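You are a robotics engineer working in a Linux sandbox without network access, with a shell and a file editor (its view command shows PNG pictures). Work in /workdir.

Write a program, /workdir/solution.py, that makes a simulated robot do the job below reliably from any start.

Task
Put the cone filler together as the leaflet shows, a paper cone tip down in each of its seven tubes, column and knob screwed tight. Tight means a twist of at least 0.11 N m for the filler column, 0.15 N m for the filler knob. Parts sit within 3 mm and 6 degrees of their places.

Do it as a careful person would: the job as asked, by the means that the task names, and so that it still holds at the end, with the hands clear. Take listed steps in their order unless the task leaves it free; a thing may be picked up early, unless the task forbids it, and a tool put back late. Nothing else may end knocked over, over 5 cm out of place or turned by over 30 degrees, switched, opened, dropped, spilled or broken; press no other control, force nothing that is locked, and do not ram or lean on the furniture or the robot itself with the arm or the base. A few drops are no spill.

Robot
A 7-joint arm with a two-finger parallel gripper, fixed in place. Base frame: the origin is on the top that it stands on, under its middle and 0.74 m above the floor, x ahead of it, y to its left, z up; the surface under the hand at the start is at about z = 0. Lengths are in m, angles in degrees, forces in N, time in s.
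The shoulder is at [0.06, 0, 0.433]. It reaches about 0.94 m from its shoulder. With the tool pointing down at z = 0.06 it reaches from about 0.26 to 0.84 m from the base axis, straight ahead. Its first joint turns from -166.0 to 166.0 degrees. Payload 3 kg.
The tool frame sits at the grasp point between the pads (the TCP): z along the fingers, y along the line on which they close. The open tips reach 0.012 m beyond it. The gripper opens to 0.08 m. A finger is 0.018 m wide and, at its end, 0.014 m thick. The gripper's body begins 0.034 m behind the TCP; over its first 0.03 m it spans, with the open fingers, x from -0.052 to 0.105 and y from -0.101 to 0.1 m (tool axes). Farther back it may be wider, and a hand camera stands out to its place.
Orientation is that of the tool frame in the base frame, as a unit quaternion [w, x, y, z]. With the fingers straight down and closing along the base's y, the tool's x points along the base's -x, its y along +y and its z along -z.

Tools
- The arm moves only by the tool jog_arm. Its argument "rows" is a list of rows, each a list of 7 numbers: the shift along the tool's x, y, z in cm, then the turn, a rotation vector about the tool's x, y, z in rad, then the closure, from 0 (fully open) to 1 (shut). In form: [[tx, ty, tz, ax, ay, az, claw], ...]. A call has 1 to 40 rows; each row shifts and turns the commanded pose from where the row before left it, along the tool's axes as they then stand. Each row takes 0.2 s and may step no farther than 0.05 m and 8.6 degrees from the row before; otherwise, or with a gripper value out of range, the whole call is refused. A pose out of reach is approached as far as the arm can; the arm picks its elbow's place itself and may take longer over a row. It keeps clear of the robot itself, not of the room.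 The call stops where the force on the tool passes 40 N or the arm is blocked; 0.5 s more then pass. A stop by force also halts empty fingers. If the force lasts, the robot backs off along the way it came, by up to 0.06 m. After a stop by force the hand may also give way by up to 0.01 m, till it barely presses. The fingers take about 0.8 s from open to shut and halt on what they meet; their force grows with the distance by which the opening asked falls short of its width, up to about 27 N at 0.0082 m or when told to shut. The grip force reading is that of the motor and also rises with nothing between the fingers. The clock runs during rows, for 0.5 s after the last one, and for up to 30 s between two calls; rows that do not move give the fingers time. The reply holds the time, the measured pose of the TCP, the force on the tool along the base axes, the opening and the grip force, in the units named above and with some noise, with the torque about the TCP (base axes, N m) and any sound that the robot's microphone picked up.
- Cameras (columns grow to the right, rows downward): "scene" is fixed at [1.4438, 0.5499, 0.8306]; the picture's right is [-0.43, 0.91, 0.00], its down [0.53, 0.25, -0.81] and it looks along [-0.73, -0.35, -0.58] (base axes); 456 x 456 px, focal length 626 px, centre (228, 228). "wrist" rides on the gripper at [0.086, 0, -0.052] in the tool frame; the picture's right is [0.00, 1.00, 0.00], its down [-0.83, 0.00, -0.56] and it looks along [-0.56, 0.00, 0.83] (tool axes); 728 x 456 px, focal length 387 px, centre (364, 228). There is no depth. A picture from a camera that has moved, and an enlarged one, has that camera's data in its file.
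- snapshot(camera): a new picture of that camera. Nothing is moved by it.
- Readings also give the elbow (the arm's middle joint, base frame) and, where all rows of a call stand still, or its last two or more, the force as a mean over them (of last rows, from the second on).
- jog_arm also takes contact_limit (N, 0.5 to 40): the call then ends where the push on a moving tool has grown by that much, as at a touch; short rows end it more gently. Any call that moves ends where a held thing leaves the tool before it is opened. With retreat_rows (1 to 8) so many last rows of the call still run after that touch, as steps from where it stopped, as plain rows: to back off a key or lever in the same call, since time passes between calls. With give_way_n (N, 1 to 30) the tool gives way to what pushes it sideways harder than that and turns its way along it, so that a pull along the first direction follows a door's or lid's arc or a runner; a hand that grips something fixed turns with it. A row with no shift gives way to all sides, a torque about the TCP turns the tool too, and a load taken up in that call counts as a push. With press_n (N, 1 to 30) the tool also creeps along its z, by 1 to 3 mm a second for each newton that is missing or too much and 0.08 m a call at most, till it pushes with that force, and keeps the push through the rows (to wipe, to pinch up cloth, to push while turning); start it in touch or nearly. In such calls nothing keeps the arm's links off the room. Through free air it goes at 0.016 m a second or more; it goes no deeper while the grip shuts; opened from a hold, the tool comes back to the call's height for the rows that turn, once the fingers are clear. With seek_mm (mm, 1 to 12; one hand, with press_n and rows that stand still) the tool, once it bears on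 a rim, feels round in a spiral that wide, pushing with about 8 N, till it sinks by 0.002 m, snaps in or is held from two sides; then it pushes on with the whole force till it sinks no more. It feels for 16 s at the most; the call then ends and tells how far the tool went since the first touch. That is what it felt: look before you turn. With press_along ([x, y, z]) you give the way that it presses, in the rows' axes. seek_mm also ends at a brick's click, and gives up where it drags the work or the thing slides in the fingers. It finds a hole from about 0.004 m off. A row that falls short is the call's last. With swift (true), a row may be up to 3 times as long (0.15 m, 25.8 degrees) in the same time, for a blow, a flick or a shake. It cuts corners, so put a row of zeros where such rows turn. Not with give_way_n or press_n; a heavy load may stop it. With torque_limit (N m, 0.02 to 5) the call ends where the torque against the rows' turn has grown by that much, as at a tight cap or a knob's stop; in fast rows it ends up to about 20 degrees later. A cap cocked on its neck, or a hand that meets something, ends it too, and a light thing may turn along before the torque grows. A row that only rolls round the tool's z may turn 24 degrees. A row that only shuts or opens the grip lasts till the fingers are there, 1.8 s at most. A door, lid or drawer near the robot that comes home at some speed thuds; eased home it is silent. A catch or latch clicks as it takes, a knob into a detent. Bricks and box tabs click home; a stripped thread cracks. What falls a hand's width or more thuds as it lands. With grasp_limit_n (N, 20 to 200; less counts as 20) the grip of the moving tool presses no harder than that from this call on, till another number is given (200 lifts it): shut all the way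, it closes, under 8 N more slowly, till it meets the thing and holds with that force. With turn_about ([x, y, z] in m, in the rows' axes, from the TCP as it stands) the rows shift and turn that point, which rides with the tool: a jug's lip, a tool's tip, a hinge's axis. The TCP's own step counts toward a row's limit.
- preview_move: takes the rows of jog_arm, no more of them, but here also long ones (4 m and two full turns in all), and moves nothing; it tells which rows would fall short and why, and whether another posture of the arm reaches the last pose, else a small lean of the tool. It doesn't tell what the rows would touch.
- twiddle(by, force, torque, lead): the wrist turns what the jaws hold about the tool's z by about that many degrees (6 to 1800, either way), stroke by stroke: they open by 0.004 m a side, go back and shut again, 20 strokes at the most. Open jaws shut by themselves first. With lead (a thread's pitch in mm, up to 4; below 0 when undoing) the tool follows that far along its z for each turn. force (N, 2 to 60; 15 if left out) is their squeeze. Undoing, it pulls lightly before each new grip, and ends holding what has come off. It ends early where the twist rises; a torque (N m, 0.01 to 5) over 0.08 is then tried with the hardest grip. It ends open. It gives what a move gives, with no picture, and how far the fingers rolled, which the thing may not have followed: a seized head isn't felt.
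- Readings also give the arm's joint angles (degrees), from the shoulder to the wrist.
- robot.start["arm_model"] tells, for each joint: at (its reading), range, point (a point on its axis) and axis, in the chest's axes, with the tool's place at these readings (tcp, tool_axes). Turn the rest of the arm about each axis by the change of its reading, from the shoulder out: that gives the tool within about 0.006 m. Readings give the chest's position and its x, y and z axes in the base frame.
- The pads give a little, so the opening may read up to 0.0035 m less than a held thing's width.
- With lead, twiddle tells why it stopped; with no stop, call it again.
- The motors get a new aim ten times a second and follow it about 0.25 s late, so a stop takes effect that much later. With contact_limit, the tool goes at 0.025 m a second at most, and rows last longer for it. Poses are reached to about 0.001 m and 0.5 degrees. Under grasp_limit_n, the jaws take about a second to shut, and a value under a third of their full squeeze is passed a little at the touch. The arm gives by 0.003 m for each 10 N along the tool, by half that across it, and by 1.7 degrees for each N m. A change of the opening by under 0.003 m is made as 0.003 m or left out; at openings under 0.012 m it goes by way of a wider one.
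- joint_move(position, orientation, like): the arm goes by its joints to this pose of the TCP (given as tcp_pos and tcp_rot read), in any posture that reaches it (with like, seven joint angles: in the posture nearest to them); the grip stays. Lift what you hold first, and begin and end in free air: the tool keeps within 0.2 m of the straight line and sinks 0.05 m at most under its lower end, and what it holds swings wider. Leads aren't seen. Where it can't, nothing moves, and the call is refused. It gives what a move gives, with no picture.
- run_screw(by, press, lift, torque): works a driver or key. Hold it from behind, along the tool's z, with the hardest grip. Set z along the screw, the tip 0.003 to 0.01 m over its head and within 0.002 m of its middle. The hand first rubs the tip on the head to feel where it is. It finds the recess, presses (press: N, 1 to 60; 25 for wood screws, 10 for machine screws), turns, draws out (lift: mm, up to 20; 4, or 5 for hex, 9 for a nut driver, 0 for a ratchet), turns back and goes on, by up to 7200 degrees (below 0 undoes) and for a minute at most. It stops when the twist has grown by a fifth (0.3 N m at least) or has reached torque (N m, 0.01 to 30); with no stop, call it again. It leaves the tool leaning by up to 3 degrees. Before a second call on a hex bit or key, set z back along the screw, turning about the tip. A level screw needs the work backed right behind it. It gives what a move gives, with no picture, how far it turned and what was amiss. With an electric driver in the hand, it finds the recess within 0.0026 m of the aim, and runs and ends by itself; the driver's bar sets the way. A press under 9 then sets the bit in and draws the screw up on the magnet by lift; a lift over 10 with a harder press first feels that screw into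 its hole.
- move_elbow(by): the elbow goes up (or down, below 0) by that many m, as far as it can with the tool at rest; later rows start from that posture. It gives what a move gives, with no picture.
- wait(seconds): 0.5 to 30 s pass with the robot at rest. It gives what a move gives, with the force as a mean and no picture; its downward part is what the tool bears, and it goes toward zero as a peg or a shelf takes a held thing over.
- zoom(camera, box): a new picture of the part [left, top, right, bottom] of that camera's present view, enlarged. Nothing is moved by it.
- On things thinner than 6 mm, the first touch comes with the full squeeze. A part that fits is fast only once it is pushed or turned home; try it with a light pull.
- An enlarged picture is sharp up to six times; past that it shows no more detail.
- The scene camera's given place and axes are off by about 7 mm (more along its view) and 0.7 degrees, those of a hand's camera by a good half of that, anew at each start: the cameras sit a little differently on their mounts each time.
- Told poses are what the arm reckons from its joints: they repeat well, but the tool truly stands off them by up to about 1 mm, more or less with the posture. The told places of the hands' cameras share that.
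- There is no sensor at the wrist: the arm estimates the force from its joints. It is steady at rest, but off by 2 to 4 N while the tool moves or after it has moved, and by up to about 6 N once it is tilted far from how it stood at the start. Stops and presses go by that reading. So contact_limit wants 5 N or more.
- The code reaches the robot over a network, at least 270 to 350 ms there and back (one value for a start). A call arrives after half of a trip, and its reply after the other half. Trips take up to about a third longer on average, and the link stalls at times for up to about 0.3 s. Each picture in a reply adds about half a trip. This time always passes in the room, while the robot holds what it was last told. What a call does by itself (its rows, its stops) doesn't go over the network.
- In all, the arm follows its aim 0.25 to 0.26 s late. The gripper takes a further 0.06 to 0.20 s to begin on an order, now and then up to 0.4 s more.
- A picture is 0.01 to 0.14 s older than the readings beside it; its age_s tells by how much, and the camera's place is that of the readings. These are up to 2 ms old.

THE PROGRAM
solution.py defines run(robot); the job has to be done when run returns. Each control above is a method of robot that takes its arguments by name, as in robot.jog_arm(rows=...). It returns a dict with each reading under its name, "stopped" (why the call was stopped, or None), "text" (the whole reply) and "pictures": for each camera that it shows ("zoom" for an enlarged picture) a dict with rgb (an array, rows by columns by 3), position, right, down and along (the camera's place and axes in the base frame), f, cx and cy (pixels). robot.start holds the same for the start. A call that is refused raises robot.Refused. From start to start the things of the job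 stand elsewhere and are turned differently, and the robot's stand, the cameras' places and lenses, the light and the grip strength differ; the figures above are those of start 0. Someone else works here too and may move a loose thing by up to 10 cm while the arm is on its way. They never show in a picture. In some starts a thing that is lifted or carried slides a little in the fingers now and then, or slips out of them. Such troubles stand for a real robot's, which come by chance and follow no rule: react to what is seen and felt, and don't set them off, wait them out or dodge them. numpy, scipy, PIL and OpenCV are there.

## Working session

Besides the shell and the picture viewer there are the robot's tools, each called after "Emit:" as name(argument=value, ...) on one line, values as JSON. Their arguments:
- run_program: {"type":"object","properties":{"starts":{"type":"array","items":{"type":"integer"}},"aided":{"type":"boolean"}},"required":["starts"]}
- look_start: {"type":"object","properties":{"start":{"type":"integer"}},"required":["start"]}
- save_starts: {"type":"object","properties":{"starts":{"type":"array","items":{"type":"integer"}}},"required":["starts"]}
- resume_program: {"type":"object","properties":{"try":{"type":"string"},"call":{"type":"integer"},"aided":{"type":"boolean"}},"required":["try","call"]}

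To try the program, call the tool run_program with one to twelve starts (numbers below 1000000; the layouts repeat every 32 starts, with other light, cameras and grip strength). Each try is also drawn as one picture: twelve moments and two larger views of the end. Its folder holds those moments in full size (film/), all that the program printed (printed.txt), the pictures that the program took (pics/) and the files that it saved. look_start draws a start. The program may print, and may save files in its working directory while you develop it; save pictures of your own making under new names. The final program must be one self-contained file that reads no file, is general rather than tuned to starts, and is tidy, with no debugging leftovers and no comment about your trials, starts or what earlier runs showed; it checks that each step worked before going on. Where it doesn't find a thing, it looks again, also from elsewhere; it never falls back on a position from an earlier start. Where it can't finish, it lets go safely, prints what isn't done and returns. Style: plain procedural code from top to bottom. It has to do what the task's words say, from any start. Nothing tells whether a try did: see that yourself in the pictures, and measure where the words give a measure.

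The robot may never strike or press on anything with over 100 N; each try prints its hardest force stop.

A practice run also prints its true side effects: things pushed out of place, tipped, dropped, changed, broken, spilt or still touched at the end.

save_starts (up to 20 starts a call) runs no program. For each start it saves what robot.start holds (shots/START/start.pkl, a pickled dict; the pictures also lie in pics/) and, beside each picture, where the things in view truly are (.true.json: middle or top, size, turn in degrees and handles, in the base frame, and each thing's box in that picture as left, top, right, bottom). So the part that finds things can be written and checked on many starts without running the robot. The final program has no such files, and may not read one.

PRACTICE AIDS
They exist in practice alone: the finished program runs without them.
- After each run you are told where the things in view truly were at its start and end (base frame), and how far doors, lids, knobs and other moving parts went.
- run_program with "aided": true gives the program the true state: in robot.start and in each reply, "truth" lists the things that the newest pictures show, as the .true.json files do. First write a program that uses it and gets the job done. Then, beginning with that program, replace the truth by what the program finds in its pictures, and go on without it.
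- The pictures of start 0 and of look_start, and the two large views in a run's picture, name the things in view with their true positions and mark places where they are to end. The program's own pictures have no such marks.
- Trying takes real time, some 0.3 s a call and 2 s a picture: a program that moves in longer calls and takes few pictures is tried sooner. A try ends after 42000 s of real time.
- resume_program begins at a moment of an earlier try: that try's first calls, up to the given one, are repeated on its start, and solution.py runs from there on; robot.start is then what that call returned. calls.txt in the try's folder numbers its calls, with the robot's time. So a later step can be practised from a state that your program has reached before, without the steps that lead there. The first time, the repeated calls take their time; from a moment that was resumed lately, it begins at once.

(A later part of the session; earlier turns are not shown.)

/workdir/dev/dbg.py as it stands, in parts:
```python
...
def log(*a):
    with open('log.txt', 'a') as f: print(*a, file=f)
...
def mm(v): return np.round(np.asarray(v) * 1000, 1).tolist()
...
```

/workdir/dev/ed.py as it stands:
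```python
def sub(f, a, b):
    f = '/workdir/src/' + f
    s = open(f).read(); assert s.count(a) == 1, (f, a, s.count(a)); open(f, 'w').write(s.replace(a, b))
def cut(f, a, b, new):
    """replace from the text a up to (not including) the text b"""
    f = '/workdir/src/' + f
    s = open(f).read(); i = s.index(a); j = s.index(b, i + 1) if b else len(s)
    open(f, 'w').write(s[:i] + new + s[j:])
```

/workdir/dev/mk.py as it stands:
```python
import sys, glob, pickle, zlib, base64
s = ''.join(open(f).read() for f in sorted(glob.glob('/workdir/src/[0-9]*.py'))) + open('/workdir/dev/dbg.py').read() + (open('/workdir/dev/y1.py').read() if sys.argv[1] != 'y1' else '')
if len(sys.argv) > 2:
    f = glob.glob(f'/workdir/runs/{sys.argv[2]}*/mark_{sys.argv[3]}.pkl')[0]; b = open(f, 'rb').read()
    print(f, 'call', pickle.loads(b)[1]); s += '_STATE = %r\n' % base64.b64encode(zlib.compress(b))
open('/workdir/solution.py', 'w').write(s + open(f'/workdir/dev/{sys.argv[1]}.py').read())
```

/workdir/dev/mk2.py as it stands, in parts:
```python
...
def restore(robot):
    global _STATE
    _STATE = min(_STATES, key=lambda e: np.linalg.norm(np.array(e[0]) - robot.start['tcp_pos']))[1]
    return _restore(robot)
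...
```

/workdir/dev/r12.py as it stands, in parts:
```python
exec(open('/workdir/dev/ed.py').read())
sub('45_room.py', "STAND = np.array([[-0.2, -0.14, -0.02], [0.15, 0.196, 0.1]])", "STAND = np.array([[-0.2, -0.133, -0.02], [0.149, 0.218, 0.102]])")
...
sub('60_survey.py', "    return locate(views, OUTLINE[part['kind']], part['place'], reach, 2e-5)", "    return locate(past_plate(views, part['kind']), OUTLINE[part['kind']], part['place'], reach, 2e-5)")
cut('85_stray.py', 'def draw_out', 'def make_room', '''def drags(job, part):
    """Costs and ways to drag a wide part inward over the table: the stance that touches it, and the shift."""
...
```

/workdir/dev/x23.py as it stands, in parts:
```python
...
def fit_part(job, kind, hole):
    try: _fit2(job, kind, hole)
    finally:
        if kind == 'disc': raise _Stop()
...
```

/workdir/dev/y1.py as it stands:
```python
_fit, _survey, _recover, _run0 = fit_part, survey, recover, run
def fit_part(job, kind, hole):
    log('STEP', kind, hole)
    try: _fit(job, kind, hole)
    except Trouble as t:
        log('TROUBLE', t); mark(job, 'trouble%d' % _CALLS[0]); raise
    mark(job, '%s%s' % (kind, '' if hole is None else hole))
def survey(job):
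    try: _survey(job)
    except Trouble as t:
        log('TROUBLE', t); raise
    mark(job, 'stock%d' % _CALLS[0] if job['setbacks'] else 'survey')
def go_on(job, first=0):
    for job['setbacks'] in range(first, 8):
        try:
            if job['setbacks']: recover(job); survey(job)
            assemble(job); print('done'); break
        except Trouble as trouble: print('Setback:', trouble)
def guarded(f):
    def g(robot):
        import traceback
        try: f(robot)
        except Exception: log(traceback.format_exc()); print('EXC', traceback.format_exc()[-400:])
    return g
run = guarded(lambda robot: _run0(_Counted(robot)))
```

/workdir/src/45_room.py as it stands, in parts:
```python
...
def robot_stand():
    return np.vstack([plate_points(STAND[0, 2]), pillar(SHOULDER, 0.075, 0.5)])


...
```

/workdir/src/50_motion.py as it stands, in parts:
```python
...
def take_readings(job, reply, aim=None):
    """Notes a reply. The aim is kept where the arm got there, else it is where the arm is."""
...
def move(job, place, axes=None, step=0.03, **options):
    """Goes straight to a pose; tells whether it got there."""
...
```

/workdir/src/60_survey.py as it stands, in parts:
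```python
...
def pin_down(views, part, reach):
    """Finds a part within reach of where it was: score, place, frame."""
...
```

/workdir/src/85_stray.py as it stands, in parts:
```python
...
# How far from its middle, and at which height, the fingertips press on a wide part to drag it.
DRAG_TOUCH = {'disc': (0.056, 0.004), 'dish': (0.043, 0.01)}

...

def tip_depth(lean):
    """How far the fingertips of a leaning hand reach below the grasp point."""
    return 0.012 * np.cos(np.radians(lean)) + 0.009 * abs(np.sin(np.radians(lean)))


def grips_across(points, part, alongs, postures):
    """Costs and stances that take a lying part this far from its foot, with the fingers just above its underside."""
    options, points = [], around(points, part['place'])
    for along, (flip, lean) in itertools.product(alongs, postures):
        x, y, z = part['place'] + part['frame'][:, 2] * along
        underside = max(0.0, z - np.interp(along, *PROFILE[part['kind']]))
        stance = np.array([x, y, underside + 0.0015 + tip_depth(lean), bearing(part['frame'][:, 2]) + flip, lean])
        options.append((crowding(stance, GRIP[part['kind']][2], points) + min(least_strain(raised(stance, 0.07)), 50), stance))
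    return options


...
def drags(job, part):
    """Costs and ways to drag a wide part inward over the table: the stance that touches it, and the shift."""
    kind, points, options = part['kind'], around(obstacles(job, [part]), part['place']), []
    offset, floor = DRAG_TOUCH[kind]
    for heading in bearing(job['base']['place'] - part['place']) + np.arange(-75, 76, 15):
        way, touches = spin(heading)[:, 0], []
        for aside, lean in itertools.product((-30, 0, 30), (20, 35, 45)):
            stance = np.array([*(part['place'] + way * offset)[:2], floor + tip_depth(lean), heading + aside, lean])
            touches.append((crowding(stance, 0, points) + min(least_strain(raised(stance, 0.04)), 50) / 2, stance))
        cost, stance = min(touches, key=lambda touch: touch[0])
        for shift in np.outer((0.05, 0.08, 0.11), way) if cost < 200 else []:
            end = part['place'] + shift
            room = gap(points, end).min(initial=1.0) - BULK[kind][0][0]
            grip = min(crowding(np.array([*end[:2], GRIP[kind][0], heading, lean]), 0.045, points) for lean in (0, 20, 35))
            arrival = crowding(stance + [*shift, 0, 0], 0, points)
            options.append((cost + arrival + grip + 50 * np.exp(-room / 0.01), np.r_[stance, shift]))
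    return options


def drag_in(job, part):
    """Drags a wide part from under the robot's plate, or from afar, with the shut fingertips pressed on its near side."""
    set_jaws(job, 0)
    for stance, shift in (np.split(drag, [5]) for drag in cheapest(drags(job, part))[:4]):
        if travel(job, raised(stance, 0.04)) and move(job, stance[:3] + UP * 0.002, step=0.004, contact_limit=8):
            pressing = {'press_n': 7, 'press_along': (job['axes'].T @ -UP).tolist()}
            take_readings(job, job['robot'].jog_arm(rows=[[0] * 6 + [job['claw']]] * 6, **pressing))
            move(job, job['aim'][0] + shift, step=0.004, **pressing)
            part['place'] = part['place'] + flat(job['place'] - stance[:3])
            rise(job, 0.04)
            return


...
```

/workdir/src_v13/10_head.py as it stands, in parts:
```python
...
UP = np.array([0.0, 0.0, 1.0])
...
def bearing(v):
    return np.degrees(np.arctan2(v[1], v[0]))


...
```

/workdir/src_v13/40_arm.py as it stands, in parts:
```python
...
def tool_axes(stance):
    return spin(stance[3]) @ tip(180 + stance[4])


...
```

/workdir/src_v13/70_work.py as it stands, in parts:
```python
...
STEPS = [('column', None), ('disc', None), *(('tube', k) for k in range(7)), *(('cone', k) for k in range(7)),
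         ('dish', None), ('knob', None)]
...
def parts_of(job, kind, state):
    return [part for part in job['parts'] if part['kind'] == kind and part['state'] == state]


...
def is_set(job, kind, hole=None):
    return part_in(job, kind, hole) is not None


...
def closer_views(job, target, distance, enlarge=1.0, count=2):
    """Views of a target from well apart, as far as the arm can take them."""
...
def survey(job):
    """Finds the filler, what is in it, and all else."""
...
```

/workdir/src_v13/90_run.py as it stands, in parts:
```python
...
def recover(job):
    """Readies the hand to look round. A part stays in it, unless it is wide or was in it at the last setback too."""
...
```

```bash
cd /workdir && sed -n 283,315p <(cat src/70_work.py src/75_pick.py) | head -60; cat dev/x23.py; cat > dev/x24.py <<'E'
@guarded
def run(robot):
    job = restore(robot)
    take_readings(job, job['robot'].wait(seconds=0.5))
    global STEPS
    for job['setbacks'] in range(1, 5):
        try:
            recover(job); survey(job)
            if not is_set(job, 'disc'): fit_part(job, 'disc', None)
            print('done'); break
        except Trouble as trouble: print('Setback:', trouble)
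E
python3 dev/mk.py x24 077_start215 trouble85
```

```text
    if job['base']:
        views, close = overviews(job, job['base']['place']), []
        coarse = [shrink(view, job['base']['place'], 0.002) for view in views]
        job['parts'] = [part for part in job['parts'] if part['state'] in ('set', 'held')]
        review_filler(job, search(coarse, OUTLINE['base'][:40], grid(job['base']['place'], 0.14, 0.002))[1])
    else:
        found = spot([scene], 'base', SHOULDER, 0.75)
        views = overviews(job, found[0][1] if found else job['place'])
        close = find_base(job, views)
        views = [remount(view, job['mount']) for view in views]
    take_stock(job, views, [*close, scene])


# ---------------------------------------------------------------- picking up

# Height of the grip over the part's foot, the part's width there, and the opening on the way in.
GRIP = {'column': (0.0975, 0.014, 0.03), 'disc': (0.0185, 0.03, 0.045), 'tube': (0.1, 0.019, 0.028),
        'cone': (0.092, 0.0115, 0.022), 'dish': (0.0245, 0.03, 0.045), 'knob': (0.02, 0.031, 0.044)}
# Height of the part's foot when it is let go on the filler, and the opening that lets it go.
RELEASE = {'column': (0.028, 0.024), 'disc': (0.103, 0.04), 'tube': (0.016, 0.024),
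           'cone': (0.045, 0.02), 'dish': (0.117, 0.04), 'knob': (0.15, 0.044)}
# How high the hand stops over a grip, and the foot of a part over the filler, before they sink straight down.
HOVER, OVER_FILLER = 0.07, 0.175
MOST_LEAN = {'column': 35, 'disc': 42, 'tube': 49, 'cone': 49, 'dish': 35, 'knob': 35}
ENLARGE = {'disc': 1.0, 'dish': 1.0, 'column': 1.4, 'tube': 1.5, 'cone': 1.5, 'knob': 1.7}


def ranked_stances(points, place, opening, lean, depth=HOVER, headings=None, favourite=0):
    """Stances in which the tool sinks to a place by a depth, and their costs: the roomiest and easiest first."""
    radial, points = bearing(place - SHOULDER), around(points, place)
    headings = radial + np.arange(-180, 180, 12) if headings is None else headings
    stances = [np.array([*place, heading, lean]) for heading in headings]
    costs = [crowding(s, opening, points) + abs(wrap(s[3] - radial - favourite)) / (30 if favourite else 180) for s in stances]
_fit2 = fit_part
class _Stop(Exception): pass
def fit_part(job, kind, hole):
    try: _fit2(job, kind, hole)
    finally:
        if kind == 'disc': raise _Stop()
def run(robot):
    try: _run0(_Counted(robot))
    except _Stop: print('stopped')
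/workdir/runs/077_start215/mark_trouble85.pkl call 85
```

Emit:
resume_program(try="077_start215", call=85)

```text
start 215: the program ran to its end; ended at 394 s after 70 calls; force stops 0; side effects: none; picture: runs/078_start215/film.png
truly, at the start (base frame, m): filler base middle [0.429, 0.225, 0.017], turned 45.0 degrees; guide disc middle [0.203, 0.145, 0.011], turned 45.0 degrees; cone tube middle [0.223, -0.064, 0.059], turned 26.0 degrees; paper cone middle [0.609, 0.257, 0.061], turned 48.0 degrees; cone tube middle [0.261, -0.045, 0.059], turned 26.0 degrees; paper cone middle [0.637, 0.289, 0.061], turned 48.0 degrees; cone tube middle [0.299, -0.027, 0.059], turned 26.0 degrees; paper cone middle [0.665, 0.32, 0.061], turned 48.0 degrees; cone tube middle [0.337, -0.009, 0.059], turned 26.0 degrees; paper cone middle [0.693, 0.351, 0.061], turned 48.0 degrees; cone tube middle [0.221, -0.009, 0.059], turned 26.0 degrees; paper cone middle [0.586, 0.306, 0.061], turned 48.0 degrees; cone tube middle [0.259, 0.009, 0.059], turned 26.0 degrees; paper cone middle [0.614, 0.338, 0.061], turned 48.0 degrees; cone tube middle [0.296, 0.027, 0.059], turned 26.0 degrees; paper cone middle [0.642, 0.369, 0.061], turned 48.0 degrees
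truly, at the end (base frame, m): filler base middle [0.429, 0.225, 0.017], turned 45.0 degrees; guide disc middle [0.429, 0.226, 0.073], turned 97.0 degrees; cone tube middle [0.223, -0.064, 0.059], turned 26.0 degrees; paper cone middle [0.609, 0.257, 0.061], turned 48.0 degrees; cone tube middle [0.261, -0.045, 0.059], turned 26.0 degrees; paper cone middle [0.637, 0.289, 0.061], turned 48.0 degrees; cone tube middle [0.299, -0.027, 0.059], turned 26.0 degrees; paper cone middle [0.665, 0.32, 0.061], turned 48.0 degrees; cone tube middle [0.337, -0.009, 0.059], turned 26.0 degrees; paper cone middle [0.693, 0.351, 0.061], turned 48.0 degrees; cone tube middle [0.221, -0.009, 0.059], turned 26.0 degrees; paper cone middle [0.586, 0.306, 0.061], turned 48.0 degrees; cone tube middle [0.259, 0.009, 0.059], turned 26.0 degrees; paper cone middle [0.614, 0.338, 0.061], turned 48.0 degrees; cone tube middle [0.296, 0.027, 0.059], turned 26.0 degrees; paper cone middle [0.642, 0.369, 0.061], turned 48.0 degrees
done
```

```bash
cd /workdir && grep -v "^way\|look" runs/078_start215/log.txt | cut -c1-220 | sed -n '20,140p'
```

```text
knob [0.85, 0.39, 0.36, 0.36] [[457.0, 58.3, 0.0]]
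  #107 join t297 [582.7, 290.3, 310.6, 29.0, 10.1] q [37, 22, -9, 106, 4, 63, -3] F [0.4, 1.2, 0.4] M [-0.18, 0.05, 0.09] w 0.0453 0.0  
  #109 join t303 [687.6, 348.3, 310.8, -151.2, 10.2] q [26, 32, 4, 95, -3, 44, -178] F [0.3, -0.5, 1.4] M [-0.01, 0.08, 0.08] w 0.0453 0.1  
cone [0.8, 0.8, 0.8, 0.79, 0.75, 0.75, 0.71, 0.31, 0.2] [[586.1, 307.0, 6.0], [609.4, 258.4, 6.0], [694.1, 351.6, 6.0], [642.1, 369.7, 6.0], [637.4, 289.0, 6.0], [614.8, 338.4, 6.0], [665.4, 320.3, 6.0]]
  #111 join t309 [316.0, -20.5, 314.2, -4.6, 35.1] q [6, -18, -11, 155, -2, 78, 3] F [1.5, 2.1, 0.6] M [-0.16, 0.08, 0.04] w 0.0453 0.1  
  #113 join t312 [296.7, 20.2, 314.5, 55.9, 35.0] q [14, -28, 6, 164, -18, 73, -27] F [0.6, -0.6, 1.2] M [0.14, -0.03, -0.03] w 0.0453 0.1  
tube [0.83, 0.78, 0.75, 0.74, 0.72, 0.72, 0.7, 0.28, 0.26, 0.23] [[261.7, -45.3, 6.0], [223.6, -63.4, 6.0], [299.6, -27.4, 6.0], [221.0, -9.4, 6.0], [259.0, 8.6, 6.0], [337.0, -8.7, 6.0], [297.0, 27.3, 6.0]]
  #115 join t317 [496.0, 63.7, 201.5, -171.8, 10.1] q [-15, 9, 20, 154, -17, 7, -167] F [0.3, 0.7, 1.1] M [-0.19, 0.08, 0.08] w 0.0453 0.0  
  #117 join t322 [418.0, 52.7, 202.1, 8.6, 9.8] q [3, 2, 5, 157, 0, 32, 0] F [1.3, 0.2, 0.7] M [0.06, 0.18, 0.03] w 0.0453 0.1  
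stray knob 0.9 [456.2, 57.7, 12.5] False
MARK stock118 118 cpu 9
STEP disc None
grips [(7212056.2, [-91.0, -14.0]), (14325724.7, [209.0, -14.0]), (15419232.6, [-79.0, -14.0])]
cheapest [(7212056.2, [0.13, 0.15, 0.02, -90.77, -14.0]), (14325724.7, [0.13, 0.15, 0.02, 209.23, -14.0])]
  #119 jog_ t327 [418.0, 52.6, 201.9, 8.0, 9.9] q [3, 2, 5, 157, 0, 32, 0] F [1.3, 0.2, 1.0] M [0.11, 0.13, 0.11] w 0.0 28.0  
cheapest [(38.5, [0.19, 0.15, 0.02, -0.99, 45.0, 0.11, -0.0, 0.0]), (115.3, [0.19, 0.15, 0.02, -0.99, 45.0, 0.08, -0.0, 0.0])]
  #120 join t330 [185.4, 149.5, 200.1, -0.7, 44.9] q [-22, -6, 56, 167, 32, 61, 6] F [0.9, -0.2, 0.8] M [0.04, 0.04, -0.1] w 0.0 27.8  
  #121 join t332 [185.3, 150.1, 148.7, -1.0, 45.0] q [6, 10, 26, 166, 26, 47, 8] F [0.2, 1.5, 1.7] M [-0.2, -0.04, 0.18] w 0.0 28.0  
  #122 join t333 [185.0, 149.9, 88.5, -0.9, 45.0] q [8, 26, 22, 161, 22, 35, 9] F [0.0, 0.3, 0.9] M [-0.09, 0.06, 0.06] w 0.0 27.1  
  #123 join t335 [185.6, 150.1, 58.6, -1.0, 45.0] q [12, 33, 17, 158, 24, 32, 6] F [0.0, 1.2, 2.3] M [-0.17, -0.11, 0.12] w 0.0 27.8  
  #124 jog_ t337 [185.7, 149.6, 20.9, -1.0, 44.9] q [13, 42, 16, 154, 23, 27, 5] F [1.1, 2.5, 2.5] M [-0.35, -0.13, 0.28] w 0.0 27.8  
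  #125 jog_ t339 [185.4, 149.7, 20.8, -1.0, 44.9] q [13, 42, 16, 154, 23, 27, 5] F [0.9, 2.5, 6.7] M [-0.34, -0.12, 0.27] w 0.0 27.5 NOT 
  #126 jog_ t346 [298.0, 147.8, 20.7, -1.0, 44.9] q [14, 42, 8, 139, 16, 42, 7] F [0.1, 1.4, 8.9] M [-0.19, -0.07, 0.01] w 0.0 27.6  
  #127 jog_ t347 [296.3, 147.9, 59.2, -1.0, 44.8] q [14, 35, 8, 143, 16, 46, 8] F [1.0, 1.2, 1.4] M [-0.16, 0.03, 0.08] w 0.0 27.3  
grips [(10.8, [3.0, 28.0]), (10.9, [27.0, 35.0]), (11.4, [39.0, 35.0])]
cheapest [(10.8, [0.24, 0.15, 0.02, 3.26, 28.0]), (10.9, [0.24, 0.15, 0.02, 27.26, 35.0])]
  #128 jog_ t351 [296.5, 147.9, 58.9, -1.0, 44.9] q [13, 35, 8, 143, 16, 46, 8] F [1.0, 1.2, 1.5] M [-0.15, 0.02, 0.07] w 0.0453 0.0  
  #129 join t352 [295.1, 148.3, 150.9, -1.1, 45.0] q [4, 18, 17, 149, 14, 57, 12] F [0.1, 0.6, 1.3] M [0.01, -0.14, 0.04] w 0.0453 0.0  
  #130 join t354 [322.5, 171.7, 200.3, -0.3, 42.7] q [0, 12, 24, 145, 13, 64, 15] F [-0.3, -1.2, 1.2] M [0.05, -0.1, -0.1] w 0.0453 0.0  
  #131 join t355 [306.3, 186.8, 199.8, 2.3, 31.3] q [3, 4, 28, 154, 16, 52, 16] F [1.3, -0.2, 0.7] M [0.04, 0.18, 0.07] w 0.0453 0.1  
  #132 join t356 [242.3, 148.8, 182.1, 3.2, 28.1] q [5, -4, 29, 168, 24, 43, 9] F [1.8, 1.4, 0.8] M [-0.1, 0.19, 0.07] w 0.0453 0.1  
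  #133 join t358 [242.0, 149.3, 151.8, 3.2, 27.9] q [20, 4, 14, 167, 22, 35, 10] F [0.4, 0.6, 0.9] M [0.0, 0.1, 0.07] w 0.0453 0.1  
  #134 join t359 [242.2, 148.6, 92.0, 3.2, 28.0] q [16, 20, 16, 164, 20, 23, 9] F [-0.3, 1.4, 2.6] M [-0.18, -0.09, 0.24] w 0.0453 0.1  
sight disc 0.95 [-7.7, 0.3, 0.0] [234.3, 149.1, 0.0]
  #136 jog_ t361 [234.6, 149.1, 49.3, 3.4, 28.0] q [17, 31, 15, 161, 19, 15, 9] F [0.2, 1.4, 1.8] M [-0.18, 0.06, 0.12] w 0.0453 0.0  
sight disc 0.9 [-0.0, 0.0, 0.0] [234.3, 149.1, 0.0]
  #138 jog_ t364 [233.7, 148.8, 21.2, 3.2, 27.9] q [17, 38, 14, 158, 19, 11, 8] F [0.0, 2.3, 1.8] M [-0.24, -0.12, 0.23] w 0.0453 0.1  
  #139 jog_ t366 [233.6, 148.7, 21.1, 3.2, 27.9] q [17, 38, 14, 158, 19, 11, 8] F [0.1, 2.3, 1.7] M [-0.22, -0.1, 0.24] w 0.029 37.1  
  #140 jog_ t367 [233.9, 149.0, 56.2, 3.2, 27.9] q [16, 30, 16, 162, 19, 16, 9] F [0.6, 0.2, -0.2] M [-0.08, 0.03, 0.04] w 0.029 37.2  
step clear [0.0, 0.0, 0.0] 14.3 30.0
ends [(0.5, [56.0, 28.0]), (0.5, [4.0, 28.0]), (2.3, [107.0, 28.0])]
  #141 join t370 [234.1, 149.4, 86.8, 3.2, 27.9] q [25, 21, 11, 164, 29, 22, 3] F [1.0, 1.3, 0.2] M [-0.11, -0.04, -0.07] w 0.029 37.1  
  #142 join t371 [234.6, 149.4, 117.1, 3.3, 27.9] q [33, 13, 4, 166, 30, 29, 4] F [0.6, 0.4, -0.5] M [-0.07, 0.1, 0.04] w 0.029 37.0  
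  #143 join t372 [234.4, 149.1, 146.9, 3.3, 27.9] q [43, 5, -7, 168, 27, 35, 6] F [1.1, 1.7, -1.1] M [-0.12, 0.18, -0.01] w 0.029 36.8  
  #144 join t374 [268.4, 166.9, 206.4, 8.4, 28.1] q [62, -5, -29, 163, 12, 48, 15] F [1.2, 0.8, -0.6] M [-0.16, 0.11, 0.03] w 0.029 36.7  
  #145 join t376 [429.3, 225.0, 196.0, 55.5, 27.8] q [42, 18, -8, 131, -9, 57, -14] F [1.0, 0.6, 0.2] M [-0.12, 0.06, 0.03] w 0.029 36.9  
  #147 jog_ t379 [428.7, 224.7, 235.8, 55.7, 28.0] q [42, 13, -7, 131, -9, 62, -15] F [0.8, 1.0, -0.6] M [-0.05, 0.1, -0.03] w 0.029 37.0  
held disc 2 score 0.72 moved [1.3, -0.2, -0.5] turned [ 0.1 -1.4  0.5] offset [-9.2, -0.2, 17.7] 
filler seen 0.0 0.0
  #149 jog_ t384 [429.3, 227.0, 179.7, 56.1, 29.2] q [42, 21, -7, 130, -9, 57, -14] F [0.1, 0.2, 0.1] M [0.04, -0.01, 0.2] w 0.029 37.4  
  #150 jog_ t385 [428.7, 225.4, 175.2, 56.1, 29.2] q [42, 22, -7, 130, -9, 56, -14] F [0.5, -0.3, 0.3] M [-0.02, -0.02, 0.1] w 0.029 37.3  
  #151 jog_ t387 [428.8, 226.2, 162.3, 56.1, 29.2] q [42, 24, -6, 130, -9, 55, -14] F [0.8, 0.6, 0.6] M [-0.04, 0.09, 0.07] w 0.029 37.2  
lowered [-0.4, 0.1, 0.3]
  #152 jog_ t390 [429.3, 226.1, 122.9, 56.1, 29.2] q [41, 29, -6, 128, -9, 50, -14] F [0.2, 0.7, 0.7] M [-0.03, -0.04, 0.2] w 0.029 37.2  
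lowered [0.5, -0.1, -0.1]
  #153 jog_ t391 [429.2, 226.1, 122.9, 56.1, 29.2] q [41, 29, -6, 128, -9, 50, -14] F [0.3, 0.8, 1.6] M [-0.05, -0.04, 0.21] w 0.04 0.0  
  #154 jog_ t393 [429.4, 226.4, 192.3, 56.1, 29.2] q [41, 20, -6, 130, -9, 58, -14] F [0.4, 1.9, 0.8] M [-0.08, 0.14, 0.12] w 0.04 0.2  
SEATED disc 0.88 [0.1, 0.1, 0.6] 0.6
MARK disc 155 cpu 19
```

```bash
cd /workdir && python3 dev/mk.py x24 077_start220 trouble82
```

```text
/workdir/runs/077_start220/mark_trouble82.pkl call 82
```

Emit:
resume_program(try="077_start220", call=82)

```text
start 220: the program ran to its end; ended at 379 s after 60 calls; force stops 0; side effects: none; picture: runs/079_start220/film.png
truly, at the start (base frame, m): filler base middle [0.325, 0.415, 0.017], turned -153.0 degrees; guide disc middle [0.567, 0.585, 0.011], turned 54.0 degrees; cone tube middle [0.456, 0.715, 0.059], turned -145.0 degrees; paper cone middle [0.065, 0.373, 0.061], turned -128.0 degrees; cone tube middle [0.422, 0.691, 0.059], turned -145.0 degrees; paper cone middle [0.039, 0.34, 0.061], turned -128.0 degrees; cone tube middle [0.387, 0.667, 0.059], turned -145.0 degrees; paper cone middle [0.013, 0.307, 0.061], turned -128.0 degrees; cone tube middle [0.353, 0.642, 0.059], turned -145.0 degrees; paper cone middle [-0.013, 0.274, 0.061], turned -128.0 degrees; cone tube middle [0.468, 0.662, 0.059], turned -145.0 degrees; paper cone middle [0.091, 0.326, 0.061], turned -128.0 degrees; cone tube middle [0.433, 0.638, 0.059], turned -145.0 degrees; paper cone middle [0.065, 0.293, 0.061], turned -128.0 degrees; cone tube middle [0.399, 0.614, 0.059], turned -145.0 degrees; paper cone middle [0.039, 0.26, 0.061], turned -128.0 degrees
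truly, at the end (base frame, m): filler base middle [0.325, 0.415, 0.017], turned -153.0 degrees; guide disc middle [0.325, 0.415, 0.073], turned 52.0 degrees; cone tube middle [0.456, 0.715, 0.059], turned -145.0 degrees; paper cone middle [0.065, 0.373, 0.061], turned -128.0 degrees; cone tube middle [0.422, 0.691, 0.059], turned -145.0 degrees; paper cone middle [0.039, 0.34, 0.061], turned -128.0 degrees; cone tube middle [0.387, 0.667, 0.059], turned -145.0 degrees; paper cone middle [0.013, 0.307, 0.061], turned -128.0 degrees; cone tube middle [0.353, 0.642, 0.059], turned -145.0 degrees; paper cone middle [-0.013, 0.274, 0.061], turned -128.0 degrees; cone tube middle [0.468, 0.662, 0.059], turned -145.0 degrees; paper cone middle [0.091, 0.326, 0.061], turned -128.0 degrees; cone tube middle [0.433, 0.638, 0.059], turned -145.0 degrees; paper cone middle [0.065, 0.293, 0.061], turned -128.0 degrees; cone tube middle [0.399, 0.614, 0.059], turned -145.0 degrees; paper cone middle [0.039, 0.26, 0.061], turned -128.0 degrees
done
```

```bash
cd /workdir && grep -v "^way\|look" runs/079_start220/log.txt | cut -c1-200 | sed -n '/STEP disc/,/step clear/p'
```

```text
STEP disc None
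grips []
cheapest []
  #115 jog_ t323 [143.8, 366.1, 201.6, 77.1, 10.0] q [82, 3, -5, 154, 0, 32, 0] F [0.1, 0.4, 0.7] M [-0.11, 0.08, -0.13] w 0.0 31.4  
cheapest [(1.4, [0.6, 0.57, 0.02, -162.37, 20.0, -0.07, -0.08, 0.0]), (1.6, [0.6, 0.57, 0.02, -162.37, 20.0, -0.05, -0.06, 0.0])]
  #116 join t327 [564.8, 557.4, 200.1, -171.1, 19.1] q [48, 47, 1, 88, -24, 33, -122] F [0.1, -0.1, 1.3] M [-0.03, 0.08, -0.02] w 0.0 31.3  
  #117 join t329 [596.3, 572.1, 147.9, -162.4, 20.1] q [49, 57, -2, 77, -17, 29, -135] F [0.3, 1.1, 2.8] M [-0.12, 0.2, 0.02] w 0.0 31.6  
  #118 join t330 [596.9, 572.2, 58.9, -162.5, 20.1] q [49, 70, -2, 68, -18, 25, -133] F [0.5, -1.6, 1.8] M [0.17, 0.11, 0.06] w 0.0 31.3  
  #119 jog_ t333 [596.5, 572.5, 21.1, -162.5, 20.1] q [49, 76, -2, 63, -19, 25, -133] F [-1.0, 0.1, 4.6] M [0.04, 0.09, -0.03] w 0.0 31.3  
  #120 jog_ t335 [596.8, 572.7, 21.0, -162.4, 20.1] q [49, 76, -2, 62, -19, 25, -133] F [-0.8, 0.7, 6.1] M [0.12, 0.14, 0.02] w 0.0 31.8 NOT 
  #121 jog_ t341 [524.1, 491.2, 17.8, -162.5, 20.4] q [54, 61, -10, 97, -24, 5, -123] F [3.2, 1.5, 7.1] M [0.14, 0.22, -0.16] w 0.0 32.2 NOT 
  #122 jog_ t344 [522.8, 490.0, 53.7, -162.5, 19.9] q [54, 55, -9, 102, -25, 7, -123] F [0.6, -1.1, -0.1] M [0.18, 0.12, 0.07] w 0.0 31.5 NOT 
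grips [(0.7, [47.0, 0.0]), (0.7, [59.0, 0.0]), (0.8, [35.0, 0.0])]
cheapest [(0.7, [0.56, 0.53, 0.02, 46.7, 0.0]), (0.7, [0.56, 0.53, 0.02, 58.7, 0.0])]
  #123 jog_ t347 [522.8, 489.9, 53.4, -162.5, 19.9] q [54, 55, -9, 102, -25, 7, -123] F [0.8, -1.8, 1.5] M [0.19, 0.21, 0.08] w 0.0455 0.0  
  #124 join t349 [526.0, 493.8, 199.9, -175.1, 18.1] q [48, 36, 0, 106, -27, 26, -114] F [-0.3, 0.4, 1.6] M [0.03, -0.04, -0.13] w 0.0455 0.0  
  #125 join t353 [561.3, 532.4, 199.7, 46.9, -0.1] q [47, 48, 0, 80, 1, 51, -1] F [0.4, -1.0, -0.4] M [0.09, -0.07, -0.09] w 0.0455 0.1  
  #126 join t354 [561.9, 533.2, 89.0, 47.0, -0.1] q [47, 61, 0, 74, 0, 44, 0] F [2.6, -1.0, -0.4] M [0.05, 0.19, 0.04] w 0.0455 0.1  
sight disc 0.93 [8.3, 13.7, 0.0] [570.1, 546.3, 0.0]
  #128 jog_ t356 [570.2, 546.1, 46.1, 47.0, 0.0] q [47, 71, 0, 63, 0, 46, 0] F [1.9, 0.7, 1.0] M [-0.08, 0.2, 0.04] w 0.0455 0.1  
sight disc 0.87 [-0.0, -0.1, 0.0] [570.1, 546.2, 0.0]
  #130 jog_ t359 [570.3, 546.3, 19.2, 47.0, -0.1] q [47, 75, 0, 59, 0, 46, 0] F [0.3, 1.3, 2.9] M [-0.2, -0.04, 0.02] w 0.0455 0.0  
  #131 jog_ t361 [570.2, 546.1, 18.9, 46.9, -0.1] q [47, 75, 0, 59, 0, 46, 0] F [-0.4, 1.4, 2.8] M [-0.13, 0.09, -0.04] w 0.029 42.3  
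  #132 jog_ t362 [569.9, 546.2, 53.7, 46.9, -0.1] q [47, 69, 0, 64, 0, 46, 0] F [1.1, -0.7, 1.3] M [0.03, 0.18, -0.13] w 0.029 42.5  
step clear [0.0, 0.0, 0.0] 41.5 53.5
```

```bash
cd /workdir && cat src/20_shapes.py | sed -n 1,75p; cat dev/ed.py; cat dev/mc2.py
```

```text
# ---------------------------------------------------------------- the parts' shapes
# Every part is round. Its origin is the middle of its foot and its z is its axis. An outline is
# a table of edge points: place and tangent in a frame whose x faces the camera, and the offset
# of the hole that the point belongs to.

RING, PITCH = 0.043, 360 / 7
HOLES = np.array([spin(PITCH * k) @ [RING, 0, 0] for k in range(7)])
BASE_TOP = 0.022


def circle(z, radius, count, arc=(0, 360), offset=(0, 0, 0)):
    a = np.radians(arc[0] + (np.arange(count) + 0.5) / count * (arc[1] - arc[0]))
    c, s, o = np.cos(a), np.sin(a), np.zeros(count)
    return np.c_[radius * c, radius * s, o + z, -s, c, o, np.tile(offset, (count, 1))]


def holes(z, radius, count, arc=(0, 360)):
    return np.vstack([circle(z, radius, count, arc, hole) for hole in HOLES])


def flanks(low, high, low_radius, high_radius, count):
    z, r, o = np.linspace(low, high, count), np.linspace(low_radius, high_radius, count), np.zeros(count)
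    slope = (high_radius - low_radius) / (high - low)
    return np.vstack([np.c_[o, side * r, z, o, o + side * slope, o + 1, o, o, o] for side in (-1, 1)])


OUTLINE = {
    'base': np.vstack([circle(0.0208, 0.075, 40), holes(BASE_TOP, 0.0116, 12), holes(0.0202, 0.0101, 12)]),
    'disc': np.vstack([circle(0.004, 0.062, 24, (90, 270)), circle(0.0, 0.062, 16, (-80, 80)),
                       holes(0.0027, 0.0103, 6, (-75, 75)), holes(0.0, 0.0103, 6, (105, 255)),
                       circle(0.022, 0.0074, 12)]),
    'dish': np.vstack([circle(0.02, 0.0645, 24), circle(0.02, 0.06, 24), circle(0.026, 0.0043, 16),
                       circle(0.026, 0.015, 16), holes(0.010, 0.0091, 8), holes(0.008, 0.0071, 8)]),
    'knob': np.vstack([circle(0.023, 0.0157, 30, (70, 290)), circle(0.025, 0.0137, 20),
                       circle(0.0, 0.011, 6, (-40, 40))]),
    'column': np.vstack([circle(0.13, 0.003, 12), circle(0.1288, 0.004, 8, (90, 270)),
                         flanks(0.099, 0.126, 0.004, 0.004, 8), flanks(0.045, 0.089, 0.007, 0.007, 12),
                         circle(0.093, 0.007, 8, (-70, 70)), circle(0.0942, 0.0058, 8, (-70, 70)),
                         circle(0.04, 0.0114, 10, (-100, 100)), circle(0.04, 0.007, 6, (-70, 70))]),
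    'tube': np.vstack([circle(0.105, 0.0097, 28), circle(0.105, 0.0076, 12), circle(0.104, 0.0066, 12),
                       flanks(0.06, 0.1, 0.0097, 0.0097, 6)]),
    'cone': np.vstack([circle(0.109, 0.0055, 28), flanks(0.06, 0.103, 0.0046, 0.0059, 8)]),
}
# In the hand, slim parts show their whole length, with the floor of a tube and the filter of a cone.
HELD_OUTLINE = {
    **OUTLINE,
    'column': np.vstack([OUTLINE['column'], flanks(0.004, 0.036, 0.0119, 0.0119, 5),
                         circle(0.0, 0.0118, 10, (-70, 70)), circle(0.0115, 0.0118, 8, (-60, 60))]),
    'tube': np.vstack([circle(0.105, 0.0096, 28), circle(0.105, 0.0075, 20), flanks(0.012, 0.07, 0.0093, 0.0093, 7),
                       circle(0.001, 0.0094, 16, (-70, 70)), circle(0.0097, 0.0093, 8, (-45, 45))]),
    'cone': np.vstack([circle(0.109, 0.0056, 32), flanks(0.003, 0.08, 0.0029, 0.0053, 12),
                       circle(0.0, 0.0029, 12, (-70, 70)), circle(0.026, 0.0037, 12, (-70, 70))]),
}
# A leaning hand also sees the near side of the knob that it holds.
KNOB_ASLANT = np.vstack([OUTLINE['knob'], circle(0.0115, 0.0157, 12, (25, 65)), circle(0.0115, 0.0157, 12, (-65, -25)),
                         circle(0.023, 0.0157, 8, (-50, 50)), circle(0.0, 0.011, 6, (-40, 40))])
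# Heights and radii along those parts that can lie on their side.
PROFILE = {'column': ([0, 0.04, 0.041, 0.093, 0.094, 0.13], [0.012, 0.012, 0.007, 0.007, 0.004, 0.004]),
           'tube': ([0, 0.105], [0.0094, 0.0094]), 'cone': ([0, 0.109], [0.0029, 0.0056]),
           'knob': ([0, 0.011, 0.012, 0.025], [0.011, 0.011, 0.0157, 0.0157])}
# Points on the lying column, and points just beside it and beyond its ends.
COLUMN_STEPS = ((0.002, 0.038, 0.012, 10), (0.044, 0.091, 0.007, 10), (0.096, 0.128, 0.004, 8))
ON_COLUMN = np.vstack([flanks(low, high, r / 2, r / 2, count) for low, high, r, count in COLUMN_STEPS])
BY_COLUMN = np.vstack([flanks(low, high, r + 0.002, r + 0.002, count)
                       for low, high, r, count in (*COLUMN_STEPS, (-0.005, 0.134, 0, 2))])
# How steeply their axes can then rise from the foot.
REST_SLOPES = {'column': (-5,), 'tube': (0,), 'cone': (1.4,), 'knob': (21, 0)}
KNOB_ON_ITS_HEAD = np.vstack([circle(0.002, 0.0157, 16, (-75, 75)), circle(0.013, 0.0157, 10, (70, 130)),
                              circle(0.013, 0.0157, 10, (230, 290)), circle(0.025, 0.011, 24), circle(0.025, 0.005, 12)])

def sub(f, a, b):
    f = '/workdir/src/' + f
    s = open(f).read(); assert s.count(a) == 1, (f, a, s.count(a)); open(f, 'w').write(s.replace(a, b))
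def cut(f, a, b, new):
    """replace from the text a up to (not including) the text b"""
    f = '/workdir/src/' + f
    s = open(f).read(); i = s.index(a); j = s.index(b, i + 1) if b else len(s)
    open(f, 'w').write(s[:i] + new + s[j:])
exec(open('/workdir/dev/mc.py').read().split("if __name__")[0])
old=np.array([[-0.2, -0.14, -0.02], [0.15, 0.196, 0.1]])
def fresh(j):
    j['fixed']=np.vstack([j['fixed'][:-(26*25*4+len(pillar(SHOULDER,0.075,0.5)))],robot_stand()]); return j
J=jobs(); R=pickle.load(open('/workdir/tmp/mc.pkl','rb'))
for kind in ('disc','dish'):
    tot=[]
    for L,k,p0,res in R:
        if k!=kind: continue
        bad=[p for c,p in res if c>=200]
        if not bad: continue
        j,part=stage(J[L],kind); fresh(j); cs=[]
        for p in bad[::2]:
            part['place']=p; cs.append(min([c for c,_ in drags(j,part)],default=np.inf))
        tot+=cs; print(kind,L,[(int(min(c,999)),int(1000*(max(p[0]-0.147,p[1]-0.216,-0.13-p[1])))) for c,p in zip(cs,bad[::2])],flush=True)
    print(kind,'draggable',np.mean(np.array(tot)<200))
```

```bash
cd /workdir && cat > dev/r13.py <<'E'
exec(open('/workdir/dev/ed.py').read())
sub('85_stray.py', "DRAG_TOUCH = {'disc': (0.056, 0.004), 'dish': (0.043, 0.01)}", "DRAG_TOUCH = {'disc': (0.054, 0.004), 'dish': (0.043, 0.01)}\n# The edge of the shut fingertips that is lowest when the hand leans, in the tool's frame.\nTOE = np.array([-0.009, 0, 0.0145])")
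sub('85_stray.py', """            stance = np.array([*(part['place'] + way * offset)[:2], floor + tip_depth(lean), heading + aside, lean])
""", """            stance = np.array([*(part['place'] + way * offset + UP * floor), heading + aside, lean])
            stance[:3] -= tool_axes(stance) @ TOE
""")
sub('85_stray.py', "move(job, stance[:3] + UP * 0.002, step=0.004, contact_limit=8):\n            pressing", "move(job, stance[:3] + UP * 0.003, step=0.004, contact_limit=8):\n            pressing")
cut('85_stray.py', "def tip_depth(lean):", "def grips_across", "")
sub('85_stray.py', """        stance = np.array([x, y, underside + 0.0015 + tip_depth(lean), bearing(part['frame'][:, 2]) + flip, lean])
""", """        tips = 0.012 * np.cos(np.radians(lean)) + 0.009 * abs(np.sin(np.radians(lean)))
        stance = np.array([x, y, underside + 0.0015 + tips, bearing(part['frame'][:, 2]) + flip, lean])
""")
E
python3 dev/r13.py && cat > dev/x25.py <<'E'
@guarded
def run(robot):
    job = restore(robot)
    take_readings(job, job['robot'].wait(seconds=0.5))
    job['fixed'] = np.vstack([job['fixed'], robot_stand()])
    for kind in ('dish', 'disc'):
        part = parts_of(job, kind, 'loose')[0]
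        log('BEFORE', kind, mm(part['place']))
        drag_in(job, part)
        log('AFTER', kind, mm(part['place']))
        close = closer_views(job, part['place'], 0.28, 1.0, 1)
        log('SEEN', [mm(x) if i == 1 else round(float(x), 2) for i, x in enumerate(pin_down(close, part, 0.03)[:2])])
E
ls runs/077_start212 | grep mark | head -30; python3 dev/mk.py x25 077_start212 column
```

```text
mark_column.pkl
mark_cone0.pkl
mark_cone1.pkl
mark_cone2.pkl
mark_cone3.pkl
mark_cone4.pkl
mark_cone5.pkl
mark_cone6.pkl
mark_disc.pkl
mark_dish.pkl
mark_knob.pkl
mark_survey.pkl
mark_tube0.pkl
mark_tube1.pkl
mark_tube2.pkl
mark_tube3.pkl
mark_tube4.pkl
mark_tube5.pkl
mark_tube6.pkl
/workdir/runs/077_start212/mark_column.pkl call 80
```

Emit:
resume_program(try="077_start212", call=80)

```text
start 212: the program ran to its end; ended at 289 s after 23 calls; force stops 0; side effects: none; picture: runs/080_start212/film.png
truly, at the start (base frame, m): filler base middle [0.409, 0.206, 0.017], turned 121.0 degrees; guide disc middle [0.23, 0.142, 0.011], turned 138.0 degrees; cone tube middle [0.248, -0.081, 0.059], turned 37.0 degrees; paper cone middle [0.639, 0.325, 0.061], turned 34.0 degrees; cone tube middle [0.281, -0.055, 0.059], turned 37.0 degrees; paper cone middle [0.674, 0.348, 0.061], turned 34.0 degrees; cone tube middle [0.315, -0.03, 0.059], turned 37.0 degrees; paper cone middle [0.709, 0.372, 0.061], turned 34.0 degrees; cone tube middle [0.348, -0.005, 0.059], turned 37.0 degrees; paper cone middle [0.743, 0.396, 0.061], turned 34.0 degrees; cone tube middle [0.234, -0.028, 0.059], turned 37.0 degrees; paper cone middle [0.629, 0.378, 0.061], turned 34.0 degrees; cone tube middle [0.268, -0.003, 0.059], turned 37.0 degrees; paper cone middle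 [0.663, 0.402, 0.061], turned 34.0 degrees; cone tube middle [0.302, 0.023, 0.059], turned 37.0 degrees; paper cone middle [0.698, 0.425, 0.061], turned 34.0 degrees
truly, at the end (base frame, m): filler base middle [0.409, 0.206, 0.017], turned 121.0 degrees; guide disc middle [0.262, 0.208, 0.011], turned 138.0 degrees; cone tube middle [0.248, -0.081, 0.059], turned 37.0 degrees; paper cone middle [0.639, 0.325, 0.061], turned 34.0 degrees; cone tube middle [0.281, -0.055, 0.059], turned 37.0 degrees; paper cone middle [0.674, 0.348, 0.061], turned 34.0 degrees; cone tube middle [0.315, -0.03, 0.059], turned 37.0 degrees; paper cone middle [0.709, 0.372, 0.061], turned 34.0 degrees; cone tube middle [0.348, -0.005, 0.059], turned 37.0 degrees; paper cone middle [0.743, 0.396, 0.061], turned 34.0 degrees; cone tube middle [0.234, -0.028, 0.059], turned 37.0 degrees; paper cone middle [0.629, 0.378, 0.061], turned 34.0 degrees; cone tube middle [0.268, -0.003, 0.059], turned 37.0 degrees; paper cone middle [0.663, 0.402, 0.061], turned 34.0 degrees; cone tube middle [0.302, 0.023, 0.059], turned 37.0 degrees; paper cone middle [0.698, 0.425, 0.061], turned 34.0 degrees
```

```bash
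cd /workdir && grep -v "^way\|look" runs/080_start212/log.txt | cut -c1-200
```

```text
  #81 wait t245 [409.2, 205.3, 168.7, -233.9, 0.2] q [-3, 13, 28, 154, -24, 16, -78] F [0.8, -0.6, -0.1] M [-0.01, -0.01, 0.0] w 0.0221 0.0 NOT 
BEFORE dish [553.4, 479.0, 0.0]
  #82 jog_ t246 [409.2, 205.3, 168.7, -233.9, 0.2] q [-3, 13, 28, 154, -24, 16, -78] F [0.7, -0.6, -0.1] M [-0.01, -0.03, -0.01] w 0.0 32.0  
cheapest [(2.4, [0.51, 0.49, 0.03, -222.77, 20.0, -0.05, 0.01, 0.0]), (11.3, [0.51, 0.47, 0.03, -132.77, 20.0, -0.05, -0.01, 0.0])]
  #83 join t248 [422.3, 241.0, 198.4, -232.6, 2.5] q [10, 10, 21, 149, -16, 22, -81] F [1.7, -0.8, -0.2] M [-0.07, -0.02, 0.04] w 0.0 31.4  
  #84 join t251 [513.7, 486.6, 186.8, -222.8, 20.2] q [48, 40, 3, 97, -30, 48, -65] F [2.0, 0.4, 1.0] M [-0.17, 0.15, -0.06] w 0.0 31.8  
  #85 join t252 [513.9, 486.4, 66.8, -223.0, 20.2] q [55, 55, -6, 92, -25, 38, -65] F [1.3, 0.0, 1.3] M [-0.08, 0.14, 0.15] w 0.0 31.8  
  #86 jog_ t255 [514.1, 486.2, 29.0, -222.9, 20.1] q [55, 60, -6, 88, -25, 37, -64] F [1.5, -0.3, 1.0] M [-0.17, 0.14, 0.2] w 0.0 32.0  
  #87 jog_ t257 [514.6, 487.3, 24.6, -222.9, 19.9] q [55, 61, -6, 87, -25, 36, -64] F [0.8, -0.6, 7.6] M [-0.24, 0.13, 0.02] w 0.0 31.8 NOT 
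  #88 jog_ t260 [466.2, 498.4, 24.4, -223.0, 19.9] q [59, 58, -6, 93, -26, 35, -59] F [4.9, 2.1, 5.4] M [-0.25, 0.27, -0.1] w 0.0 31.7  
  #89 jog_ t262 [465.6, 497.0, 61.1, -222.9, 19.9] q [59, 53, -5, 96, -26, 37, -60] F [1.9, 1.6, -0.5] M [-0.35, 0.16, -0.21] w 0.0 31.8 NOT 
AFTER dish [505.6, 491.3, 0.0]
  #90 join t263 [468.0, 491.2, 199.4, -237.8, 18.3] q [54, 37, 0, 100, -22, 52, -53] F [3.0, -0.6, 0.0] M [-0.21, 0.32, -0.09] w 0.0 31.8  
  #91 join t266 [479.1, 461.9, 188.8, 47.7, 10.2] q [47, 37, 1, 101, 0, 52, 0] F [2.0, 0.6, 1.7] M [-0.2, 0.05, 0.15] w 0.0 31.3  
SEEN [0.86, [510.8, 488.0, -0.0]]
BEFORE disc [230.8, 140.4, 0.0]
  #93 jog_ t267 [479.1, 462.0, 188.8, 47.7, 10.0] q [47, 37, 1, 101, 0, 52, 0] F [2.1, 0.3, 1.7] M [-0.21, 0.13, 0.16] w 0.0 31.7  
cheapest [(38.9, [0.25, 0.19, 0.02, 34.99, 35.0, 0.03, 0.07, 0.0]), (58.9, [0.25, 0.19, 0.02, 34.99, 35.0, 0.05, 0.1, 0.0])]
  #94 join t271 [254.1, 189.6, 200.5, 35.1, 34.8] q [42, 2, 0, 156, 5, 57, 3] F [2.1, 1.1, 0.6] M [-0.18, 0.24, -0.18] w 0.0 31.6  
  #95 join t272 [255.0, 189.8, 121.3, 35.2, 34.9] q [39, 18, 3, 153, 4, 44, 3] F [1.8, 1.0, 1.7] M [-0.06, 0.12, 0.09] w 0.0 31.4  
  #96 join t274 [254.4, 189.6, 61.2, 35.2, 34.9] q [39, 30, 3, 149, 4, 35, 3] F [0.3, 1.0, 1.1] M [-0.15, -0.01, -0.1] w 0.0 31.9  
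  #97 jog_ t277 [254.2, 190.0, 24.3, 35.2, 34.9] q [39, 38, 3, 146, 3, 31, 3] F [0.1, -0.2, 1.1] M [0.01, 0.09, 0.17] w 0.0 32.2  
  #98 jog_ t279 [254.6, 190.1, 21.1, 35.2, 34.8] q [39, 38, 3, 146, 3, 31, 3] F [-0.7, -0.2, 8.7] M [-0.18, 0.03, 0.05] w 0.0 31.2 NOT 
  #99 jog_ t283 [289.5, 263.4, 21.1, 35.3, 34.8] q [41, 42, 5, 132, 4, 40, 6] F [2.1, -0.4, 6.4] M [-0.16, 0.03, 0.16] w 0.0 31.7  
  #100 jog_ t285 [289.2, 263.3, 59.8, 35.2, 34.8] q [40, 35, 5, 136, 4, 44, 7] F [0.7, 0.0, 2.4] M [-0.1, 0.01, 0.07] w 0.0 31.7  
AFTER disc [265.9, 213.9, 0.0]
  #101 join t287 [288.3, 262.6, 180.8, 35.2, 34.7] q [41, 15, 5, 141, 6, 58, 6] F [2.0, 1.0, 1.0] M [-0.02, 0.13, -0.13] w 0.0 31.2  
  #102 join t289 [261.6, 209.9, 192.8, 46.1, 19.9] q [41, -2, 5, 162, 0, 40, 0] F [1.8, 1.8, 0.7] M [-0.28, 0.29, 0.01] w 0.0 31.7  
SEEN [0.96, [261.4, 208.1, 0.0]]
```

```bash
cd /workdir && rm -rf src_v14 && cp -r src src_v14 && python3 dev/mk.py y1 && python3 -c "import ast;ast.parse(open('solution.py').read())" && cat dev/st.py
```

```text
import sys,glob,re,collections,numpy as np
D=collections.defaultdict(list)
for r in sys.argv[1:]:
  for f in glob.glob(f'/workdir/runs/{r}*/log.txt'):
    for l in open(f):
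        m=re.match(r'(SEATED|sight|mouth|filler seen|review|stray) ?(\w+)?(?: None| \d)? (?:[\d.]+ )?([\d.]+) ?(\[.*?\])?',l) if not l.startswith('held') else re.match(r'(held) (\w+) \d score ([\d.]+) moved (\[.*?\])',l)
        if m: D[m[1],m[2] if m[1]!='filler seen' else ''].append((float(m[3]), eval(m[4]) if m[4] else [0,0,0]))
for k in sorted(D):
    s=np.array([x[0] for x in D[k]]); o=np.array([x[1] for x in D[k]])
    print('%-18s n%3d low'%(' '.join(k),len(s)),np.sort(s)[:4],'med %.2f'%np.median(s),'xy',np.sort(np.hypot(o[:,0],o[:,1]))[-3:].round(1),'z',np.percentile(o[:,2],[0,100]))
```

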